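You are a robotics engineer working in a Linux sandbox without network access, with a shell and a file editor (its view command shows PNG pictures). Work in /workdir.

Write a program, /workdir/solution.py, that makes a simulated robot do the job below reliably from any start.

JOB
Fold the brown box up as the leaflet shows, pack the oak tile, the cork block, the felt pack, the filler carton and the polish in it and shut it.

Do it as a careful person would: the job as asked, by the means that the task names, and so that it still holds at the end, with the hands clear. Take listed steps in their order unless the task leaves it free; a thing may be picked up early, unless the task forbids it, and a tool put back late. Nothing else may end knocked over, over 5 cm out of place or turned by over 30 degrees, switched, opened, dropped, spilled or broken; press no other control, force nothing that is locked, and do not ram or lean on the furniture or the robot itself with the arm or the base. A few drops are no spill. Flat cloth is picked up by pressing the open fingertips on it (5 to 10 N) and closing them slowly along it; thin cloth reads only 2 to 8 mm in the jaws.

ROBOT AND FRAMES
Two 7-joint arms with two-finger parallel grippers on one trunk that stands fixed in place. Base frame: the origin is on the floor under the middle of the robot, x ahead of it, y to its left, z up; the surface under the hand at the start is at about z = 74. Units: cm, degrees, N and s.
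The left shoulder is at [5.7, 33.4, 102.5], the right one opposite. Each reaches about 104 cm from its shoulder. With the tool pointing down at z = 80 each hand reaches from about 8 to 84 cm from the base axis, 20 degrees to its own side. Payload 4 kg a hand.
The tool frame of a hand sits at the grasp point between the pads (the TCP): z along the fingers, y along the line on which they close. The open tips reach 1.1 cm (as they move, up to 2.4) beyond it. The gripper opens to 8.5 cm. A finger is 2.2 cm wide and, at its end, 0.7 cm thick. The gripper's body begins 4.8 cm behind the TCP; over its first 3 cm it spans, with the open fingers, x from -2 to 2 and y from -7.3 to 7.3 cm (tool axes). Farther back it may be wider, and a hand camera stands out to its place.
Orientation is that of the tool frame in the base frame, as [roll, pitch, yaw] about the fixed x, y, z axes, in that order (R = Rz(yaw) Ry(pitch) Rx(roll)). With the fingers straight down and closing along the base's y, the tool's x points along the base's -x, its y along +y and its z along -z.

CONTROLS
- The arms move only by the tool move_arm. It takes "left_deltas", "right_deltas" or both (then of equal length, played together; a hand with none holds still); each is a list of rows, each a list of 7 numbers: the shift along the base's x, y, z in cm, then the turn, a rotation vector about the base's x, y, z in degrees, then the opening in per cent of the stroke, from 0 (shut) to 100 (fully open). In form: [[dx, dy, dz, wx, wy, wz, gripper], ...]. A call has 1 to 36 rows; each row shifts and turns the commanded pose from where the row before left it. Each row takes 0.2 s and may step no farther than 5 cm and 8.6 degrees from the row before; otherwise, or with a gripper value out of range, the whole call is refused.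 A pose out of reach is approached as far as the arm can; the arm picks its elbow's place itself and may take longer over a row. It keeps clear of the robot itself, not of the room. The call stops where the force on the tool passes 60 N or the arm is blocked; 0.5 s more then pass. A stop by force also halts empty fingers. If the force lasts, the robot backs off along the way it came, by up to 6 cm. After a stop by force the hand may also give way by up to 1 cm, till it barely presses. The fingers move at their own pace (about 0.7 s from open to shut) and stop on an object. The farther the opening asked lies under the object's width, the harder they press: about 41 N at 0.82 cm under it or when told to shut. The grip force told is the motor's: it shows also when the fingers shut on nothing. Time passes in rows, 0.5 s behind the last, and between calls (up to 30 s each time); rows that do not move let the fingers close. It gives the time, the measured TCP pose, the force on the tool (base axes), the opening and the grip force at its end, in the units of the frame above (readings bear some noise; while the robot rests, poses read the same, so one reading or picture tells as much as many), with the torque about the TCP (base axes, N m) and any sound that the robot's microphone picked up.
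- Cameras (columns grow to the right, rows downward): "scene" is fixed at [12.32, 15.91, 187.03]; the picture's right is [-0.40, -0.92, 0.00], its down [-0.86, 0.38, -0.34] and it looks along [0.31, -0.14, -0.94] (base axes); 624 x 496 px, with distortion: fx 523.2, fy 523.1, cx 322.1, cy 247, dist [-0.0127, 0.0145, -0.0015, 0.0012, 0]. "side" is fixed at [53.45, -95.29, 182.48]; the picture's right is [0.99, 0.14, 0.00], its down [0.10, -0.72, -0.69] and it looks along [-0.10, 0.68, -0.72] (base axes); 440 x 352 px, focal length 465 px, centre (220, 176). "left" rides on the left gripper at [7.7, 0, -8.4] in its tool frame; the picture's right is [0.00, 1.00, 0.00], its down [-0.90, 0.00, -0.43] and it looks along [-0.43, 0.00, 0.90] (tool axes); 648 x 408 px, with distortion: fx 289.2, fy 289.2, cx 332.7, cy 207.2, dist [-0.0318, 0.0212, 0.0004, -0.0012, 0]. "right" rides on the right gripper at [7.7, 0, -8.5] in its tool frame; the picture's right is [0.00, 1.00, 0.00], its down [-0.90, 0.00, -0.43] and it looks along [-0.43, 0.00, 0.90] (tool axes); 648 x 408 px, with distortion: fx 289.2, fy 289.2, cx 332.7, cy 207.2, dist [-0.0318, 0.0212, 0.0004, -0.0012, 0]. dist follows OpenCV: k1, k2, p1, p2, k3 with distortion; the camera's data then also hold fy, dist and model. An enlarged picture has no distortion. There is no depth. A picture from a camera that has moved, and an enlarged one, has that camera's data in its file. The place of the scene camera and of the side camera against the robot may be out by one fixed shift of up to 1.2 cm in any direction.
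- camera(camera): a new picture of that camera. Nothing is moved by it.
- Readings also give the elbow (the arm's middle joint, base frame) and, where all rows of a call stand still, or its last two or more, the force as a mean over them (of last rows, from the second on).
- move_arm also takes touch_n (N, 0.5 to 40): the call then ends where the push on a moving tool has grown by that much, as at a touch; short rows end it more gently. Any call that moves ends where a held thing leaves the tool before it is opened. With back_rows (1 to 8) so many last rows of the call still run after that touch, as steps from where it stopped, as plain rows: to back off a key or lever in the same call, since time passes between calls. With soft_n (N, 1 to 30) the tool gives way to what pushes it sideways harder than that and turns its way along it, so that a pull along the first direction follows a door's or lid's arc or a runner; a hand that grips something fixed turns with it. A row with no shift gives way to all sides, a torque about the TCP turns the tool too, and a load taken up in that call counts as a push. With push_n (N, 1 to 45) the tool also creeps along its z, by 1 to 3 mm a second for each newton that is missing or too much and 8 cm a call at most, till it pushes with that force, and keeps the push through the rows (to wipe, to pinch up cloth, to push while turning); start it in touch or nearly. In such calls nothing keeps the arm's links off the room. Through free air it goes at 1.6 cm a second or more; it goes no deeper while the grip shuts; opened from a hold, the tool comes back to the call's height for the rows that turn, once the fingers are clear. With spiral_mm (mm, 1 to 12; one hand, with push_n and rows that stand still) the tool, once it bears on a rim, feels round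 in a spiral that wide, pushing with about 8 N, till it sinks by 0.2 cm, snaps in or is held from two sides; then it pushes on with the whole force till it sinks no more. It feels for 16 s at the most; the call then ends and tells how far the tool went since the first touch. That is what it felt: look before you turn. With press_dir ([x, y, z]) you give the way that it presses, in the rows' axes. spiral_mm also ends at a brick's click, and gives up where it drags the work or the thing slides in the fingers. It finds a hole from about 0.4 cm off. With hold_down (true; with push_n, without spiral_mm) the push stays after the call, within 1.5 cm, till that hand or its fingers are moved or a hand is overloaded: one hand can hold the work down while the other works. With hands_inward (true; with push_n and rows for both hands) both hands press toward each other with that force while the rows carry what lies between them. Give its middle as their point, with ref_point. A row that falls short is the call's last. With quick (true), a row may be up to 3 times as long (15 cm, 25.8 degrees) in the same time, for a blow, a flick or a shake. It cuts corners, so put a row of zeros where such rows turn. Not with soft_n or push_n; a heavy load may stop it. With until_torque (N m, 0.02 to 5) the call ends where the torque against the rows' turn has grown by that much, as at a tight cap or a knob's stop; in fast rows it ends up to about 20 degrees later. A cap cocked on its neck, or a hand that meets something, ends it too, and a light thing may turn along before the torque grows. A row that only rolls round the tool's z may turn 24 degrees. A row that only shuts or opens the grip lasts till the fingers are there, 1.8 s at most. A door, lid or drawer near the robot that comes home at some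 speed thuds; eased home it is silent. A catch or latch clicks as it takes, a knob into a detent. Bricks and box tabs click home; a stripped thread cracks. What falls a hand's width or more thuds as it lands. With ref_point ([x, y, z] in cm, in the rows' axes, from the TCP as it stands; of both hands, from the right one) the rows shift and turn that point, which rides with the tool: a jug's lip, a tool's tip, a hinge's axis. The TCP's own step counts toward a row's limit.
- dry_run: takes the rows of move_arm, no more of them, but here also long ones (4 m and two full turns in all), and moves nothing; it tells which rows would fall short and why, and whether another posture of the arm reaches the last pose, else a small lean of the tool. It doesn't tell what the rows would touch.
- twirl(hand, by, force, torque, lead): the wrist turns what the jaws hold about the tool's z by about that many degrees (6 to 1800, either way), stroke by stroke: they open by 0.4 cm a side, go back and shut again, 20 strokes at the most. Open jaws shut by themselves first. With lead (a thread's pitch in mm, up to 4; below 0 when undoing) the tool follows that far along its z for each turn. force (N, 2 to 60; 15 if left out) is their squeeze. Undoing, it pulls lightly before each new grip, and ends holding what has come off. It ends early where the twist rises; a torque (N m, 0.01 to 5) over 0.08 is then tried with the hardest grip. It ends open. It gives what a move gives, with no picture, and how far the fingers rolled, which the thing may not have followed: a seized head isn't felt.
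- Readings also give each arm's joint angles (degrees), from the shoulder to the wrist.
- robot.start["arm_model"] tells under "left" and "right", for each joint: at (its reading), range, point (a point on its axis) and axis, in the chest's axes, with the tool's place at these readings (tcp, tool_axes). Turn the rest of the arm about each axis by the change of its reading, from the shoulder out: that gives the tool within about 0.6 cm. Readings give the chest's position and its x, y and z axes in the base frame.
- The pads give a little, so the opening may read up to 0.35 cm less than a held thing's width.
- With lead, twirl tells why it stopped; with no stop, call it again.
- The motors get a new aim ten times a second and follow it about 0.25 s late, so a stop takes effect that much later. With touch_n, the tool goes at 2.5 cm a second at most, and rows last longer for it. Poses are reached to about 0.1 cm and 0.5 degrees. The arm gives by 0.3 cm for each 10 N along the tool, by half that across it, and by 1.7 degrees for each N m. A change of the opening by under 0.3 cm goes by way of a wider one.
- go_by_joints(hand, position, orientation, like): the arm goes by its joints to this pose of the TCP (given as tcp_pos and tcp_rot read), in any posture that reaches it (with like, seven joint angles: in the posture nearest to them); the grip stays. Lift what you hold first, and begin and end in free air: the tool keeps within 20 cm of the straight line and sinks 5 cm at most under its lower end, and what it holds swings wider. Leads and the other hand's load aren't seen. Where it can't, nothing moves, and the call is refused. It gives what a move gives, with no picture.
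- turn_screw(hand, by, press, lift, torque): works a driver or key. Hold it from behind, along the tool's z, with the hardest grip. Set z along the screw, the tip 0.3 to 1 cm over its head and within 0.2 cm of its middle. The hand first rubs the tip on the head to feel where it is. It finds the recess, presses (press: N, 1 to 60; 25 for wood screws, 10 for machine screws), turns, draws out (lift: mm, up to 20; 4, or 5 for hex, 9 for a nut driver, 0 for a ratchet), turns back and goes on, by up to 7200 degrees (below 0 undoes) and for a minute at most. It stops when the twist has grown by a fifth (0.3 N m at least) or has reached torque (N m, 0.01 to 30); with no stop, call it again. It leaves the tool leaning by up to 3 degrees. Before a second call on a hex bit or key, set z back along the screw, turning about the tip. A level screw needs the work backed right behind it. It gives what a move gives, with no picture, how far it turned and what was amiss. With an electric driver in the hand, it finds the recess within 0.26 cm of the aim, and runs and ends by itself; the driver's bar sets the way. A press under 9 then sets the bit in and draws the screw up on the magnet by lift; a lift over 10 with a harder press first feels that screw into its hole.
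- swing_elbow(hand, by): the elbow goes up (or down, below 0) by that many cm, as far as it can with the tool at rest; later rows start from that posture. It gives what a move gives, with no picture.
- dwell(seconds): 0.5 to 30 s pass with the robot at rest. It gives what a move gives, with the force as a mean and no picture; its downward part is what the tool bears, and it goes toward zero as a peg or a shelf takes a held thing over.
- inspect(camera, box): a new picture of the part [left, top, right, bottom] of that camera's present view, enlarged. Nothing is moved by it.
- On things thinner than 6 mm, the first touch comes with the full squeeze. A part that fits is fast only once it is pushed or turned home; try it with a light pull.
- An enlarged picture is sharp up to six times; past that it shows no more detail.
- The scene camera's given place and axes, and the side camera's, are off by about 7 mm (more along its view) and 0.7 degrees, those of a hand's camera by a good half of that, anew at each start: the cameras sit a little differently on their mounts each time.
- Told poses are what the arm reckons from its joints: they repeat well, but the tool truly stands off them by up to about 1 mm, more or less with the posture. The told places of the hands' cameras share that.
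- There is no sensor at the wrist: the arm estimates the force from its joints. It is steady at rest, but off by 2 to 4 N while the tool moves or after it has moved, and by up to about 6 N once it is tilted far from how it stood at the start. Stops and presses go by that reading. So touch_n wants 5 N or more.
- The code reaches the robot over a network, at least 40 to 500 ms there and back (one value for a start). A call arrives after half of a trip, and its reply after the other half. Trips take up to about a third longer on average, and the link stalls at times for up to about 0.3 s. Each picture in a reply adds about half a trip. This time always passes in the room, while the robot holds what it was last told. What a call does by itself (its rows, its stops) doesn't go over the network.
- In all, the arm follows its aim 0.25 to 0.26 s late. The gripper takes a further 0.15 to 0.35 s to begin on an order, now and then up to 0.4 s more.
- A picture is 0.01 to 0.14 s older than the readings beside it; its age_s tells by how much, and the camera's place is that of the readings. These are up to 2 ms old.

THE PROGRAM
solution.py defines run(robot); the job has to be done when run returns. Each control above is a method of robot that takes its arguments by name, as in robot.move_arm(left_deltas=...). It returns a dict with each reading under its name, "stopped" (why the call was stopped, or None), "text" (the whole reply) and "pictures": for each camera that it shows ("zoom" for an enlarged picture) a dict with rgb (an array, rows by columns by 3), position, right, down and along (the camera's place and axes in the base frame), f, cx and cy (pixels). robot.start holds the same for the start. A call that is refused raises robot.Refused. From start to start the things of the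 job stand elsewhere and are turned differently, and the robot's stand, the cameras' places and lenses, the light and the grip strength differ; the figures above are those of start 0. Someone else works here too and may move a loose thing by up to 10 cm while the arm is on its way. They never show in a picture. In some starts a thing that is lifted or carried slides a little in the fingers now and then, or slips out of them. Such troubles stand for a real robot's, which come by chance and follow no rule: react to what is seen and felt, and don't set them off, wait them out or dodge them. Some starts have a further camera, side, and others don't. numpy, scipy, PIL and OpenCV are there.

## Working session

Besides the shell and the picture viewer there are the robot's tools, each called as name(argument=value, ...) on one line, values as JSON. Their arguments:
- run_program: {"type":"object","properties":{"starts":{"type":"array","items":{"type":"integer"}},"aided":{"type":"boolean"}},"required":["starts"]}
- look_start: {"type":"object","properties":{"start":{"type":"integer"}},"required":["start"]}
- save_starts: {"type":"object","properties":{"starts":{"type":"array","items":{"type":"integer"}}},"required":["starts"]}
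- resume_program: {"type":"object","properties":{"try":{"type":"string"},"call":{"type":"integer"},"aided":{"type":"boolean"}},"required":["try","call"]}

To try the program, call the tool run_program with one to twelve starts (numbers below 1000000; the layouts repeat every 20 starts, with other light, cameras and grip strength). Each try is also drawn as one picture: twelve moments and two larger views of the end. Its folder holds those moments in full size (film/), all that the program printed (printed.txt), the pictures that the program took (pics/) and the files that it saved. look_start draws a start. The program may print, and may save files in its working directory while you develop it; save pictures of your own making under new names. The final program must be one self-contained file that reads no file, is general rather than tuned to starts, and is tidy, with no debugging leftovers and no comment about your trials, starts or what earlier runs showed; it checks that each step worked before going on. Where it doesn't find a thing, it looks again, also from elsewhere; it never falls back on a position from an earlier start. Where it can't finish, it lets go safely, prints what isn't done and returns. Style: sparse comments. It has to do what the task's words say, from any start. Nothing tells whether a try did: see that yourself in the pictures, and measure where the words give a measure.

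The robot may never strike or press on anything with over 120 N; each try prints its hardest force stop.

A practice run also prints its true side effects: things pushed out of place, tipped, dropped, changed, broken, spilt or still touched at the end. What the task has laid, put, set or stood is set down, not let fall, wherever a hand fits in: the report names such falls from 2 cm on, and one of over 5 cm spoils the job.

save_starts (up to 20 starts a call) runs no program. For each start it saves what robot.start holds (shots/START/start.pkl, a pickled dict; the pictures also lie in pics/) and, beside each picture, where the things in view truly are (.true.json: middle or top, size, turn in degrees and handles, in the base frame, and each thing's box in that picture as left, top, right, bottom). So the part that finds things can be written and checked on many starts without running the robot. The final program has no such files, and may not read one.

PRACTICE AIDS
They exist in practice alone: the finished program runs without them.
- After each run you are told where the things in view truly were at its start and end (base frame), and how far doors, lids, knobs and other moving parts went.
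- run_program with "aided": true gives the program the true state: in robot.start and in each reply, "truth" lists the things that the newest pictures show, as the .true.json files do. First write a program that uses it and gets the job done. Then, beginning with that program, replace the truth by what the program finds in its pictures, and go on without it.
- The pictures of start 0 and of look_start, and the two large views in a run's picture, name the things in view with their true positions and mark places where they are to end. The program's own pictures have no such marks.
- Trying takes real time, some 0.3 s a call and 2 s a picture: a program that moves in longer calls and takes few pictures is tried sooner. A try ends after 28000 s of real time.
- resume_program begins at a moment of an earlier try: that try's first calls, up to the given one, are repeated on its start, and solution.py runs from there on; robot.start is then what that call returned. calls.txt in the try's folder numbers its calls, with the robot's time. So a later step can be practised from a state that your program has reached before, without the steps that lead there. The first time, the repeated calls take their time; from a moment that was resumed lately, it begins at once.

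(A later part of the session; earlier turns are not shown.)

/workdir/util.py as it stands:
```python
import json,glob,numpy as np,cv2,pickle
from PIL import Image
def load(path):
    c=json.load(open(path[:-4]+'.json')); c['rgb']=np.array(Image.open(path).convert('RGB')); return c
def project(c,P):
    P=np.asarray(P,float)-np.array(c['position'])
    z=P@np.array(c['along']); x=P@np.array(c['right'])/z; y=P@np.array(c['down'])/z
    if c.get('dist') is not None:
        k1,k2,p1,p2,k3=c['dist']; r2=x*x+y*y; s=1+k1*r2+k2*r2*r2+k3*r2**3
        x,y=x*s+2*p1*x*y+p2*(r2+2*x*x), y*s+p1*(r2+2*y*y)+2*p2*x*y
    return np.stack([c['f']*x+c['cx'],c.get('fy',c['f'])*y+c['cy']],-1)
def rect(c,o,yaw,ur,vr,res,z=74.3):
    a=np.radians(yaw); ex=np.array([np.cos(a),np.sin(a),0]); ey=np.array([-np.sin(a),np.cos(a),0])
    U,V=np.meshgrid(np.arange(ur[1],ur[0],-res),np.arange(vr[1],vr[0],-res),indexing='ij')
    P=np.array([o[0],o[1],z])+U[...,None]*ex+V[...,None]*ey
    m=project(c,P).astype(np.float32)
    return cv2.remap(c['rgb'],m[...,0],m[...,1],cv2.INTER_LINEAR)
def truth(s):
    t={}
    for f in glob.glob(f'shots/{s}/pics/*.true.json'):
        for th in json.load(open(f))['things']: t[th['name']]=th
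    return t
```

```bash
cd /workdir && awk '/^== 1 /{f=1} /^== 8/{f=0} f' runs/041_start25/log.txt | cut -c1-200 | awk '/^== 3/{f=1} f' | head -60; grep -h -A1 "^== 4" runs/04*_start*/log.txt runs/03[5-9]*_start*/log.txt | grep plan
```

```text
== 3 fold the far front ear in #47 t101
 plan r c1 [15.8,-12.4,6]A(0;-0,-8) sw32 + l c1 [0,6,9]A(180;-8,-0) sw32 gap3.7
 #48 t106 travel l:[0,6,9] F[-1,1,1] r:[15.8,-12.3,6.1] F[1,1,1] 
 look #52 err[-0,0,0.2] Nfe=0/-41 Nbe=0/-41 Ffe=0/-42 Fbe=0/-42
 #53 t110 hold_down l:[0.1,6,1.3] F[0,1,1] r:[15.8,-12.3,2.3] F[2,-0,0] 
 #54 t112 hold_down l:[-0,6,0.3] F[-1,2,27] 
 #55 t118 fold_ear r:[7.7,-6.4,1.8] F[-0,-2,2] Ffe=165 Fs=89 
 #56 t119 fold_ear r:[6.8,-3.4,1.7] F[1,-1,0] Ffe=103 
 #57 t120 rise l:[0,6.1,9.1] F[0,1,-0] r:[6.8,-3.3,9.1] F[1,-1,-1] Ffe=93 
 MOVED #61 err[-0.1,0.1,0.2] Nfe=0/-41 Nbe=0/-41 Fs=92/89 Fbe=0/-42 fil[-1,3.6,-2.4] no-fel
== 4 fold the near front ear in #61 t120
 plan r c78 [-17.6,-12.4,6]A(-90;28,-32) sw12 + l c1 [0,6,9]A(180;-0,8) sw32 gap5.8
 #62 t128 travel l:[0,5.9,9] F[-1,1,0] r:[-17.6,-12.3,6] F[3,-0,2] 
 MOVED #66 err[-0.1,0.1,0.1] Nfe=0/-41 Nbe=0/-41 Fbe=0/-42 no-pol
 plan r c73 [-17.7,-12.4,6]A(-90;28,-8) sw32 + l c4 [0,6,9]A(180;-0,16) sw32 gap3.5
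 #67 t132 rise r:[-17.6,-12.2,9] F[3,0,-0] box[0.2,-0,-0.1,0] 
 #68 t134 travel l:[0.1,6,9] F[1,1,-2] r:[-17.7,-12.3,6] F[2,-1,1] 
 elbow right 12->32.0 q[-14,30,-22,139,-14,36,-103]
 look #73 err[-0.1,0.1,0.1] Nfe=0/-41 Nbe=0/-41 Fbe=0/-42
 #74 t141 hold_down l:[0,6,1.3] F[-1,0,-2] r:[-17.7,-12.4,2.3] F[2,-2,-3] 
 #75 t143 hold_down l:[0,6,0.2] F[-1,1,24] 
 #76 t149 fold_ear r:[-8,-6.7,1.9] F[0,-3,2] box[1,0.5,4.9,0] Nfe=-16 Ns=140 
 #77 t150 fold_ear r:[-7.3,-3.9,2] F[-5,-7,6] Nfe=-34 Ns=148 
 #78 t152 rise l:[0.3,6.4,9] F[0,0,-2] r:[-7.3,-3.9,9.1] F[2,-2,-2] box[2.3,0.8,6.9,0] Nfe=-16 Ns=94 
 MOVED #82 err[-0.1,0.1,-0.5] Nfe=90/-16 Nbe=0/-41 Fbe=0/-42 no-fil
== 5 fold the far back ear in #82 t152
 plan l c1 [16.1,12.4,6]A(180;-4,8) sw32 + r c2 [0,-6,9]A(-90;8,-8) sw32 gap3.0
 #83 t158 travel l:[16.1,12.2,6] F[-1,1,2] r:[0,-6,9] F[1,-1,-2] box[0.1,-0.1,0.5,0] 
 look #87 err[-0.1,0.1,-0.5] Nfe=90/-16 Nbe=0/-41 Fbe=0/-42 no-fil
 #88 t162 hold_down r:[-0,-6,1.3] F[1,-1,-1] l:[16.1,12.4,2.3] F[-0,-1,-0] 
 #89 t164 hold_down r:[-0,-6,0.4] F[0,0,27] 
 #90 t170 fold_ear l:[7.7,6.5,1.7] F[0,-0,-0] Fbe=164 
 #91 t171 fold_ear l:[6.8,3.5,1.7] F[1,0,-1] Fbe=99 
 #92 t172 rise l:[6.8,3.5,9] F[0,-0,-1] r:[0,-6,9] F[2,0,-0] box[0.1,-0.1,-0.5,0] Fbe=92 
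 look #96 err[-0.1,0.1,0.5] Nfe=90/-16 Nbe=0/-41 no-fil
== 6 fold the near back ear in #96 t172
 plan l c1 [-15.8,12.4,6]A(180;-0,8) sw32 + r c2 [0,-6,9]A(-90;8,-8) sw32 gap4.2
 #97 t179 travel l:[-15.7,12.4,6] F[-2,0,-1] r:[0,-6,9] F[-0,-1,1] 
 look #101 err[-0.1,0.1,0.5] Nfe=90/-16 Nbe=0/-41 no-fil
 #102 t184 hold_down r:[-0,-6,1.3] F[2,-0,0] l:[-15.8,12.4,2.3] F[0,1,-2] 
 #103 t186 hold_down r:[-0,-6,0.4] F[2,0,27] 
 #104 t192 fold_ear l:[-7.7,6.5,1.7] F[-0,1,0] Nbe=165 Ns=88 
 #105 t193 fold_ear l:[-6.7,3.4,1.6] F[-1,1,0] Nbe=101 
 #106 t194 rise l:[-6.7,3.3,9] F[0,2,-0] r:[-0.1,-6,9] F[2,-0,0] Nbe=94 
 look #110 err[-0.1,0.1,0.4] Nfe=90/-16 Nbe=90/94
== 7 raise the front wall #110 t194
 plan r c2 [0,-23,9]A(-90;8,-0) sw32 + l c1 [0,6,9]A(180;-0,8) sw32 gap4.9
 #111 t200 travel l:[0,5.9,9] F[-1,1,1] r:[-0,-23,9] F[-2,0,0] 
 look #115 err[-0.1,0.1,0.5] Nfe=90/-16 Nbe=90/94 fil[0.4,1,-27.1]
 #116 t204 hold_down l:[0,5.9,1.2] F[1,1,1] r:[0,-22.7,0.8] F[-1,-0,0] 
 #117 t206 hold_down l:[0,6,0.2] F[1,5,39] r:[0.1,-22.7,0] F[1,-2,4] 
 #118 t207 lift_edge r:[0,-22,0.1] F[3,-17,4] 
 #119 t211 lift_edge r:[-0,-19.7,5.7] F[2,-7,-0] iw=14 wt=23 fw=17 
 #121 t216 raise_front r:[-0,-22.6,0.2] F[1,-2,0] iw=-1 wt=7 fw=2 
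 #123 t227 raise_front r:[0.1,-6.3,3.6] F[-0,1,6] Ffe=90 iw=21 wt=99 fw=90 Fs=91 Ns=85 
 #124 t229 rise r:[0.1,-6.3,12] F[1,0,-0] iw=8 wt=56 fw=51 
 #125 t230 rise l:[0,6,9] F[0,-1,-1] 
 look #129 err[-0.1,0.1,0.4] wt=65/56 iw=0/8 Nfe=90/-16 Nbe=90/94 Ffe=95/90 fil[0.4,1,-27.1] no-fil
 plan r c5 [-15.8,-12.4,6]A(180;-0,-8) sw32 + l c5 [0,6,9]A(180;-0,8) sw52 gap3.0
 plan r c78 [-17.6,-12.4,6]A(-90;28,-32) sw12 + l c1 [0,6,9]A(180;-0,8) sw32 gap5.8
 plan r c6 [-16.3,-12.4,6]A(-90;8,-16) sw32 + l c2 [0,6,9]A(180;-8,8) sw32 gap4.1
 plan r c6 [-16.3,-12.4,6]A(-90;8,-16) sw32 + l c4 [0,6,9]A(180;-8,8) sw32 gap4.1
 plan r c1 [-15.8,-12.4,6]A(-90;-0,-8) sw32 + l c1 [0,6,9]A(0;-0,8) sw32 gap3.5
 plan r c4 [-15.8,-12.4,6]A(0;-0,-16) sw32 + l c5 [0,6,9]A(180;-0,8) sw52 gap3.7
 plan r c6 [-16.3,-12.4,6]A(-90;8,-16) sw32 + l c4 [0,6,9]A(180;-8,8) sw32 gap4.1
 plan r c2 [-15.8,-12.4,6]A(180;-0,-8) sw32 + l c1 [0,6,9]A(180;-0,8) sw32 gap3.0
 plan r c19 [-16.6,-12.4,6]A(180;12,-8) sw32 + l c4 [0,6,9]A(90;-0,8) sw32 gap3.2
 plan r c3 [-15.8,-12.4,6]A(0;-0,-16) sw32 + l c2 [0,6,9]A(180;-0,8) sw32 gap3.7
```

```bash
cd /workdir && cat lifts.py looks.py fall.sh; python3 lifts.py 041 | cut -c1-200; diff <(awk '/def lift_edge/{f=1} /def fold_panel/{f=0} f' my/v035/job.py) <(awk '/def lift_edge/{f=1} /def fold_panel/{f=0} f' job.py)
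```

```text
import sys,glob,re
for f in sorted(glob.glob(f'runs/{sys.argv[1]}*/log.txt')):
    L=open(f).read().split('\n'); step=plan=''
    for i,l in enumerate(L):
        if l.startswith('=='): step=l.split()[1]
        if l.startswith(' plan'): plan=l.split()[1]+re.search(r'A\(.*?\)',l).group()
        if ' lift_edge ' in l and ' lift_edge ' in L[i+1]:
            F=lambda x: re.findall(r'F(\[.*?\])',x); ang=lambda x: ' '.join(re.findall(r'\w+=-?\d+',x))
            rest=[x for x in L[i+2:i+12] if ' fold_panel ' in x or ' press_on ' in x]
            print(f[9:-8],step,plan,'hold',*F(L[i-1]),'in',F(l)[0],re.search(r',(-?[\d.]+)\] F',l).group(1),'up',F(L[i+1])[0],ang(L[i+1]),'|',*[re.sub(r' ?\w\we=-?\d+','',ang(x)) for x in rest],F(rest[-2])[0] if rest else '')
# looks.py run cols scale call[:cams]...  -> my/m.png with the pictures of the look that ended at that call
import sys,glob,os
from mont import mont
def pics(run):
    run=sorted(glob.glob(f'runs/{run}*'))[-1]
    fs=sorted((f for f in glob.glob(run+'/pics/*.png') if not os.path.basename(f).startswith('000')),key=lambda f:int(os.path.basename(f).split('_')[0]))
    ns=[int(l.split()[0]) for l in open(run+'/calls.txt') if l.split()[-1] in('camera','inspect')]
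    return dict(zip(ns[-len(fs):],fs))
def look(run,n):
    p=pics(run); out=[]
    while n in p and len(out)<4: out.insert(0,p[n]); n-=1
    return out
if __name__=='__main__':
    fs=[]
    for a in sys.argv[4:]:
        n,_,c=a.partition(':'); fs+=[f for f in look(sys.argv[1],int(n)) if not c or any(f.endswith(x+'.png') for x in c.split(','))]
    mont(fs,'my/m.png',int(sys.argv[2]),float(sys.argv[3]))
# [RETRY=1] fall.sh [cost limit]: stand-in on all 20 layouts, two at a time
rm -f my/fk/*.txt; python3 mk.py 99
seq 0 19 | xargs -P2 -n10 sh -c 'd=$(mktemp -d -p /workdir/my); ln -s /workdir/shots /workdir/my $d; cd $d; python3 /workdir/fake.py "$@" 2>&1; rm $d/*; rmdir $d' _ | grep "DONE\|Error" | sed 's/DONE.*/DONE/' | sort | uniq -c
python3 fks.py ${1:-70} | cut -c1-100 | head -${2:-40}
start24 1 lA(-180;-0,-0) hold [6,0,38] [2,3,9] in [-19,2,13] 0.1 up [-19,3,11] Ns=44 |  Ns=144  Ns=151  Ns=160  Ns=94 [-8,3,13]
start24 2 rA(0;-0,-7) hold [-6,2,43] [-1,0,2] in [16,1,6] 0 up [17,2,8] Fs=46 |  Fs=140  Fs=146  Fs=150  Fs=159  Fs=94 [7,-1,14]
start24 7 rA(90;-0,-0) hold [-2,5,44] [-1,3,3] in [-1,-13,8] -0 up [1,-5,-0] iw=14 wt=28 fw=14 | 
start25 1 lA(-180;-0,-0) hold [9,-3,38] [1,0,2] in [-17,1,6] -0 up [-18,1,9] Ns=46 |  Ns=143  Ns=149  Ns=158  Ns=94 [-7,2,12]
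start25 2 rA(0;-0,-0) hold [-7,1,39] [2,-1,2] in [20,-2,3] 0 up [19,-1,9] Fs=48 |  Fs=142  Fs=148  Fs=156  Fs=94 [9,-3,16]
start25 7 rA(-90;8,-0) hold [1,5,39] [1,-2,4] in [3,-17,4] 0.1 up [2,-7,-0] iw=14 wt=23 fw=17 | 
start25 9 lA(-180;-0,7) hold [5,-4,38] [2,1,3] in [-19,1,6] 0 up [-17,1,8] Nw=49 | Nw=154 Nw=92 [-1,2,5]
start25 10 rA(0;-0,-7) hold [-3,2,40] [1,0,4] in [18,-1,6] 0 up [17,-0,8] Fw=48 | Fw=159 Fw=95 [6,-0,6]
start25 11 lA(-90;7,-0) hold [2,-8,39] [0,1,2] in [-1,20,5] -0 up [-3,18,9] flap=48 | flap=104 flap=52 [2,5,-1]
start30 1 lA(-180;-0,7) hold [7,-2,35] [-1,-1,2] in [-17,2,5] 0 up [-16,1,5] Ns=47 |  Ns=143  Ns=149  Ns=157  Ns=93 [-6,1,11]
start30 2 rA(0;-0,-14) hold [-4,2,40] [1,-1,1] in [17,0,2] 0.1 up [15,-2,8] Fs=49 |  Fs=140  Fs=145  Fs=148  Fs=155  Fs=93 [8,-2,14]
start30 7 rA(-90;-0,-0) hold [-1,6,35] [0,-0,3] in [-1,-18,7] -0 up [3,-6,1] iw=15 wt=31 fw=13 | 
start30 9 rA(0;-0,-21) hold [3,-1,29] [2,-1,0] in [-15,-1,4] 0.1 up [-14,0,6] Nw=48 | Nw=152 Nw=91 [-0,-0,6]
start30 10 lA(-0;-20,14) hold [-2,-1,29] [0,1,-0] in [17,1,2] 0.4 up [-1,2,-1]  |   [-1,-0,0]
start30 10 lA(-0;-20,7) hold [-3,-4,27] [-3,1,3] in [19,3,2] 0.4 up [-0,2,-3]  |   [-2,1,-1]
start30 10 lA(-0;-20,7) hold [-3,-3,27] [-2,0,-0] in [17,2,1] 0.4 up [-1,1,-2]  |   [-1,2,-2]
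start30 10 lA(0;-20,-0) hold [-3,-2,29] [-1,2,1] in [18,2,4] 0.3 up [16,2,6] Fw=41 | Fw=159 Fw=95 [1,0,4]
start30 11 lA(90;-0,-0) hold [1,-7,33] [-2,2,1] in [0,17,9] -0 up [1,18,7] flap=42 | flap=100 flap=50 [3,6,-2]
start33 1 lA(-180;-0,7) hold [7,-1,39] [-0,1,3] in [-19,1,7] 0.1 up [-17,1,8] Ns=47 |  Ns=143  Ns=149  Ns=156  Ns=93 [-10,3,14]
start33 2 rA(0;-0,-7) hold [-5,-1,38] [0,-0,-0] in [14,-0,5] 0.1 up [16,-0,9] Fs=47 |  Fs=140  Fs=145  Fs=149  Fs=156  Fs=93 [7,-3,18]
start33 7 rA(-90;8,-0) hold [0,3,33] [0,0,3] in [0,-17,5] 0 up [2,-8,1] iw=14 wt=29 fw=14 | 
start34 1 rA(-180;-0,-0) hold [5,-0,39] [0,1,4] in [-20,2,10] -0 up [-21,0,13] Ns=46 |  Ns=144  Ns=151  Ns=160  Ns=94 [-7,0,15]
start34 2 lA(0;-0,7) hold [-5,-2,44] [0,-1,2] in [18,-0,6] 0.1 up [15,0,9] Fs=48 |  Fs=140  Fs=146  Fs=151  Fs=160  Fs=94 [8,2,14]
start34 7 rA(-90;-0,-0) hold [1,6,40] [-0,1,4] in [0,-13,7] -0 up [1,-5,4] wt=31 iw=14 fw=12 | 
start35 1 lA(-180;-0,7) hold [3,2,32] [-0,2,1] in [-14,1,9] 0.3 up [-1,1,-2]  |   [-2,2,1]
start35 1 lA(-180;-0,-0) hold [2,-2,33] [-1,1,1] in [-24,3,8] -0 up [-1,0,-1]  |   [0,1,1]
start35 1 lA(-180;-0,14) hold [6,0,32] [-1,0,0] in [-18,3,2] 0 up [-17,1,7] Ns=50 |  Ns=143  Ns=149  Ns=157  Ns=94 [-10,4,15]
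start35 2 rA(0;-0,-14) hold [-7,2,42] [-2,-1,0] in [14,0,3] 0.1 up [14,0,7] Fs=49 |  Fs=139  Fs=144  Fs=148  Fs=152  Fs=93 [3,-2,19]
start35 7 rA(-90;8,-0) hold [-1,6,40] [-0,1,2] in [-2,-16,7] 0 up [-1,-6,0] iw=14 wt=23 fw=16 | 
start35 9 rA(-180;-0,-21) hold [6,2,36] [-1,2,0] in [-19,-1,4] 0.1 up [-18,-1,8] Nw=47 | Nw=154 Nw=92 [-3,1,6]
start35 10 lA(0;-12,-0) hold [-6,2,25] [0,2,3] in [17,1,4] 0.3 up [17,3,5] Fw=43 | Fw=154 Fw=93 [2,0,8]
start35 11 lA(90;-0,-0) hold [-1,-5,29] [-1,1,3] in [-1,19,5] 0.1 up [-1,20,6] flap=41 | flap=102 flap=50 [-1,7,0]
1c1
<     def lift_edge(self, work, holder, out, width, angle, push, heave):
---
>     def lift_edge(self, work, holder, hinge, out, width, angle, push, heave):
3c3
<         hand, hinge, A = work.hand, work.detail, work.poses[0][1]
---
>         hand, A = work.hand, work.poses[0][1]
8c8
<         self.move({hand: [edge - 0.1 * UP - 0.2 * out, edge - 0.1 * out - C @ (push * out)]}, step=0.7, rest=1)
---
>         self.move({hand: [edge - 0.1 * out - 0.15 * UP - C @ (share * push * out + 3 * UP) for share in (0.4, 1)]}, step=0.7, rest=1)
10c10
<         for a in np.degrees(np.append([0.1, 0.3], np.arange(0.6, np.radians(angle) * width + 0.25, 0.5)) / width):
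---
>         for a in np.degrees(np.append([-0.15, 0.1, 0.3], np.arange(0.6, np.radians(angle) * width + 0.25, 0.5)) / width):
12c12
<             arc.append(hinge + (width - 0.1) * ray - lead + C @ (heave * min(1, a / 6) * normal - push * ray))
---
>             arc.append(hinge + (width - 0.1) * ray - lead + C @ (heave * np.clip(a / 6, 0, 1) * normal - push * ray))
```

```bash
cd /workdir && awk '/^== 0/{f=1} /^== 2/{f=0} f' runs/041_start35/log.txt | grep -v "press_on\|rise\|let_go\|fold_panel" | cut -c1-170 | head -40; for r in 02 03; do python3 lifts.py $r 2>/dev/null | grep -E "A\(-?[0-9]+;-?(12|16|20)," | cut -c1-130; done
```

```text
== 0 find the box #0 t0
 plan l c2 [0,22,18]A(-90;-0,-0) sw32 + r c3 [0,-10,18]A(90;-0,-0) sw32 gap11.4
 #1 t6 travel l:[-0,22,18] F[-1,2,-1] r:[0.1,-10.1,18] F[-2,-0,0] box[-0.5,-0.2,-0.2,0] 
 survey #5 err[0,0.1,0] no-pol
 offsets scene[-0.5,0.8,0.4,0,0.3,-0.3] right[-0,-0.1,-0.3,-0.2,0.1,0.2] left[-0,-0.4,0.3,0.1,-0.4,0.1] side[0,-0.4,0.8,-0.3,0,-0.6]
== 1 fold the near side up #5 t6
 plan l c2 [-16.8,0,7]A(-180;-0,7) sw32 + r c1 [5,-2,9]A(90;-0,-8) sw32 gap3.1
 #6 t27 travel l:[-17,0,7] F[-1,1,1] r:[5,-2.1,9.1] F[-2,0,0] box[0,-0.1,-0,0] 
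 look #10 err[0,0.1,0] no-pol
 #11 t30 hold_down r:[5,-2,1.3] F[-1,0,-1] l:[-17,-0.6,0.8] F[-1,1,0] 
 #12 t32 hold_down r:[5,-2.1,0.4] F[3,2,32] l:[-17,-0.6,-0] F[-0,2,1] 
 #13 t33 lift_edge l:[-15.8,-0.6,0.3] F[-14,1,9] box[0.2,-0.1,-0,0] 
 #14 t36 lift_edge l:[-13.7,-0.5,3.5] F[-1,1,-2] 
 look #22 err[0,0.1,-0.4] no-pol
TROUBLE #22 the near side is bent by only 0 degrees
 look #28 err[-0,0.1,-0.5] no-pol
 plan l c1 [-16.8,-3.5,7]A(-180;-0,-0) sw32 + r c6 [5,-5.5,9]A(-0;8,-8) sw32 gap6.8
 #29 t61 travel l:[-16.9,-3.4,7] F[0,1,2] r:[5.1,-5.6,9] F[-2,-1,1] 
 elbow right 17->32.0 q[16,60,-17,46,3,76,-42]
 look #34 err[0,0.1,-0.4]
 #35 t66 hold_down r:[5.1,-5.5,1.3] F[-2,-1,-0] l:[-16.9,-3.4,0.8] F[1,1,1] 
 #36 t68 hold_down r:[5,-5.5,0.3] F[2,-2,33] l:[-16.9,-3.5,-0.2] F[-1,1,1] 
 #37 t70 lift_edge l:[-16.5,-3.4,-0] F[-24,3,8] 
 #38 t73 lift_edge l:[-13.6,-3.3,3.4] F[-1,0,-1] box[0.2,-0,-0.6,0] 
 look #46 err[0,0,0.3]
TROUBLE #46 the near side is bent by only 0 degrees
 look #52 err[0,0,0.3]
 plan l c6 [-16.8,-7,7]A(-180;-0,14) sw32 + r c1 [5,-8,9]A(0;-0,-8) sw32 gap6.1
 #53 t96 travel l:[-16.9,-6.9,7] F[-1,1,-1] r:[5,-8,9] F[-2,0,1] 
 look #57 err[0,0,0.4]
 #58 t99 hold_down r:[5.1,-8,1.3] F[-2,-1,0] l:[-16.8,-7.6,0.9] F[-1,3,2] 
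 #59 t101 hold_down r:[5,-8,0.3] F[6,0,32] l:[-16.9,-7.6,0.1] F[-1,0,0] 
 #60 t102 lift_edge l:[-16.2,-7.6,0] F[-18,3,2] 
 #61 t105 lift_edge l:[-14.5,-7.6,3.8] F[-17,1,7] Ns=50 
 look #71 err[0.1,0.1,0.1] Nfe=0/-41 Nbe=0/-41
```

```bash
cd /workdir && cat fake.py | head -80; cat fks.py; ls my/fk | head -3; for i in $(seq 0 19); do echo -n "$i "; python3 - <<E
import json,glob
t={x['name']:x for x in json.load(open(glob.glob('shots/$i/pics/*scene.true.json')[0]))['things']} if isinstance(json.load(open(glob.glob('shots/$i/pics/*scene.true.json')[0])),dict) else {x['name']:x for x in json.load(open(glob.glob('shots/$i/pics/*scene.true.json')[0]))}
b=t['brown box']; print([round(v) for v in b['centre'][:2]],b['centre'][2],round(b['yaw']),end=' ')
E
grep -A1 "^== 4" my/fk/$i.txt | tail -1; done
```

```text
# kinematic stand-in for the robot: min-norm IK, no contacts, vision replaced by truth.  usage: fake.py starts...
import pickle,numpy as np,sys,time,os
from util import truth
import solution as S
Rot=S.Rot
class Chain:
    def __init__(s,m,chest):
        s.at=np.array(m['at']); s.lo,s.hi=np.array(m['range']).T; s.point=np.array(m['point'])+chest; s.axis=S.unit(m['axis'])
        s.tcp=np.array(m['tcp'])+chest; s.tool=Rot.from_matrix(np.array(m['tool_axes']).T).as_matrix()
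    def forward(s,q):
        R,t=np.eye(3),np.zeros(3); P=[];A=[]
        for a,c,st in zip(s.axis,s.point,S.turn(s.axis*(q-s.at)[:,None])):
            P.append(R@c+t);A.append(R@a);t=t+R@(c-st@c);R=R@st
        return R@s.tcp+t,R@s.tool,np.array(P),np.array(A)
class Fake:
    class Refused(Exception): pass
    def __init__(s,start):
        s.start=st=pickle.load(open(f'shots/{start}/start.pkl','rb')); st['truth']=list(truth(start).values()); s.t=0; s.no=start
        s.arm={h:Chain(st['arm_model'][h],np.array(st['chest position'])) for h in S.HANDS}; s.geo={h:S.Arm(h,st) for h in S.HANDS}
        s.q={h:s.arm[h].at.copy() for h in S.HANDS}
        s.cmd={h:list(s.arm[h].forward(s.q[h])[:2]) for h in S.HANDS}; s.w={h:8.5 for h in S.HANDS}
    def reply(s,extra={}):
        r=dict(stopped=None,text='',time_s=s.t,pictures={},heard='click click',**extra)
        for h in S.HANDS:
            p,R,P,_=s.arm[h].forward(s.q[h])
            r.update({h+'_tcp_pos':p,h+'_tcp_rot':Rot.from_matrix(R).as_euler('xyz',degrees=True),h+'_wrist_force':[0,0,0],h+'_joint angles':s.q[h].round(1),h+'_width':max(s.w[h],.3),h+'_gripper_force':20,h+'_elbow':P[3]})
        return r
    def track(s,h):
        a=s.arm[h]; q=s.q[h]; p,R=s.cmd[h]
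        for _ in range(30):
            t,T,pts,ax=a.forward(q); err=np.r_[p-t,20*np.radians(S.rotvec(R@T.T))]
            if np.linalg.norm(err)<0.02: break
            J=np.vstack([np.cross(ax,t-pts).T,20*ax.T])
            q=np.clip(q+np.degrees(J.T@np.linalg.solve(J@J.T+1*np.eye(6),err)),a.lo,a.hi)
        s.q[h]=q; tip=t+2.4*T[:,2]
        s.sh[h]=s.geo[h].posture(tip,T,s.w[h],s.geo[h].swivel(pts[3],tip-33.4*T[:,2]))[2]
        return np.linalg.norm(err)
    sh={}
    def move_arm(s,**kw):
        hs=[h for h in S.HANDS if h+'_deltas' in kw]; extra={}; close=9; lim=set(); leaf=9
        for i in range(len(kw[hs[0]+'_deltas'])):
            s.t+=0.2
            for h in hs:
                r=kw[h+'_deltas'][i]; assert np.linalg.norm(r[:3])<=5 and np.linalg.norm(r[3:6])<=8.6 and 0<=r[6]<=100
                s.cmd[h]=[s.cmd[h][0]+r[:3],S.turn(r[3:6])@s.cmd[h][1]]; s.w[h]=r[6]*0.085
                e=s.track(h)
                if e>0.3: extra[h+' out of reach']=f'row {i} {e:.1f}'
                lim|={h[0]+str(k+1) for k in range(7) if min(s.q[h][k]-s.arm[h].lo[k],s.arm[h].hi[k]-s.q[h][k])<1}
                leaf=min(leaf,(s.leaf.query(s.sh[h][:,:3])[0]-s.sh[h][:,3]).min())
            close=min(close,S.gap(s.sh['left'],s.sh['right']))
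        if close<1: S.log(f'CLOSE {close:.1f}')
        if leaf<.5: S.log(f'LEAF {leaf:.1f}')
        if lim: S.log(f'LIMIT {lim}')
        if extra:
            for h in hs: s.cmd[h]=list(s.arm[h].forward(s.q[h])[:2])
        s.t+=0.65
        return s.reply(extra)
    def go_by_joints(s,hand,position,orientation,like):
        d=np.abs(s.q[hand]-like).max(); s.t+=1+d/18
        if d>70: S.log(f'BIGJOINT {d:.0f}')
        s.q[hand]=np.array(like); s.cmd[hand]=[np.array(position),Rot.from_euler('xyz',orientation,degrees=True).as_matrix()]; s.track(hand)
        return s.reply()
    def dwell(s,seconds): s.t+=seconds; return s.reply()
LEAF=pickle.load(open('my/leaf.pkl','rb'))
def survey(g):
    g.pose=S.true_pose(g); g.leaflet=LEAF[g.robot.robot.no]; g.robot.robot.leaf=S.cKDTree(S.placed(S.LEAFLET,g.leaflet))
    g.things={n:S.Thing(S.true_thing(g,n),S.SIZES[n],0) for n in S.SIZES}; g.in_sight=set(S.SIZES)
    g.go_to(g.plan({'left':g.lookouts('left')},lambda h,_:g.lookouts(h)))
def look(g,expected=None,**k): g.bends.update(expected or {}); return False
_slide=S.Job.slide
def slide(g,holder,shift):
    S.log(f'TROUBLE slide {shift.round()}'); _slide(g,holder,shift); p=holder.poses[1][0]; d=g.axes@shift
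    if p[2]<1: g.pose=g.pose+d
    for n,t in g.things.items():
        if p[2]>1 and np.linalg.norm((g.to_box(t.pose)-p)[:2])<1: g.things[n]=t._replace(pose=t.pose+d)
S.Job.slide=slide; S.Job.slid=lambda *a:np.zeros(3)
S.Bench.survey=survey; S.Bench.look=look
_steps=S.Job.steps
def force(g,hand):
    g.robot.flip=not getattr(g.robot.robot,'flip',False); g.robot.robot.flip=g.robot.flip
import re,sys
lim=int(sys.argv[1]) if len(sys.argv)>1 else 25
for s in range(20):
    step=''
    for l in open(f'my/fk/{s}.txt'):
        l=l.rstrip()
        if l.startswith('=='): step=l.split()[1]
        elif l.startswith(' plan'):
            c=[int(x) for x in re.findall(r' c(\d+)',l)]
            if step=='19': c[1]-=46
            if max(c)>lim or float(l.split('gap')[1])<2: print(s,step,l[6:])
        elif 'injected' in l: pass
        elif l.split()[0] in ('SHORT','LEAF','LIMIT','BIGJOINT','TROUBLE','FAILED') or (l.startswith('CLOSE') and float(l.split()[1])<-.5): print(s,step,l[:130])
0.txt
1.txt
10.txt
0 [49, 3] 74.1 -19  plan r c4 [-15.8,-12.4,6]A(180;-0,-8) sw32 + l c1 [0,6,9]A(180;-0,8) sw32 gap3.0
1 [55, -22] 74.1 -7  plan r c3 [-15.8,-12.4,6]A(0;-0,-16) sw32 + l c4 [0,6,9]A(180;-0,16) sw32 gap4.6
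2 [47, -24] 74.1 -13  plan r c8 [-16.6,-12.4,6]A(0;12,-24) sw32 + l c1 [0,6,9]A(180;-0,8) sw32 gap3.3
3 [48, -6] 74.1 -17  plan r c5 [-16.1,-12.4,6]A(180;4,-8) sw32 + l c2 [0,6,9]A(180;8,8) sw32 gap3.5
4 [56, -6] 74.1 -26  plan r c4 [-15.8,-12.4,6]A(180;-0,-8) sw32 + l c5 [0,6,9]A(180;-0,8) sw52 gap3.0
5 [40, -17] 74.1 -19  plan r c78 [-17.6,-12.4,6]A(-90;28,-32) sw12 + l c1 [0,6,9]A(180;-0,8) sw32 gap5.8
6 [56, 4] 74.1 -7  plan r c4 [-15.8,-12.4,6]A(0;-0,-16) sw32 + l c1 [0,6,9]A(180;-0,8) sw32 gap3.7
7 [42, 1] 74.1 11  plan r c3 [-16.3,-12.4,6]A(-90;8,-16) sw32 + l c1 [0,6,9]A(180;-0,8) sw32 gap4.2
8 [49, -7] 74.1 -21  plan r c4 [-16.1,-12.4,6]A(180;4,-8) sw32 + l c2 [0,6,9]A(180;8,8) sw32 gap3.5
9 [51, -6] 74.1 -15  plan r c4 [-15.8,-12.4,6]A(180;-0,-8) sw32 + l c1 [0,6,9]A(180;-0,8) sw32 gap3.0
10 [62, -6] 74.1 -16  plan r c6 [-16.3,-12.4,6]A(-90;8,-16) sw32 + l c2 [0,6,9]A(180;-8,8) sw32 gap4.1
11 [47, -21] 74.1 -8  plan r c7 [-16.3,-12.4,6]A(0;8,-24) sw32 + l c1 [0,6,9]A(180;-0,8) sw32 gap3.7
12 [58, -2] 74.1 11  plan r c1 [-15.8,-12.4,6]A(-90;-0,-8) sw32 + l c1 [0,6,9]A(0;-0,8) sw32 gap3.5
13 [57, -22] 74.1 -23  plan r c6 [-16.3,-12.4,6]A(-90;8,-16) sw32 + l c4 [0,6,9]A(180;-8,8) sw32 gap4.1
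14 [48, -10] 74.1 16  plan r c1 [-15.8,-12.4,6]A(-90;-0,-8) sw32 + l c1 [0,6,9]A(0;-0,8) sw32 gap3.5
15 [60, 4] 74.1 -15  plan r c4 [-15.8,-12.4,6]A(0;-0,-16) sw32 + l c3 [0,6,9]A(180;-0,-0) sw32 gap2.9
16 [53, -2] 74.1 -5  plan r c2 [-15.8,-12.4,6]A(180;-0,-8) sw32 + l c1 [0,6,9]A(180;-0,8) sw32 gap3.0
17 [51, -7] 74.1 9  plan r c1 [-15.8,-12.4,6]A(-90;-0,-8) sw32 + l c1 [0,6,9]A(0;-0,8) sw32 gap3.5
18 [51, -4] 74.1 -24  plan r c4 [-15.8,-12.4,6]A(180;-0,-8) sw32 + l c4 [0,6,9]A(-90;8,8) sw32 gap3.2
19 [44, -8] 74.1 -8  plan r c19 [-16.6,-12.4,6]A(180;12,-8) sw32 + l c1 [0,6,9]A(90;-0,8) sw32 gap3.2
```

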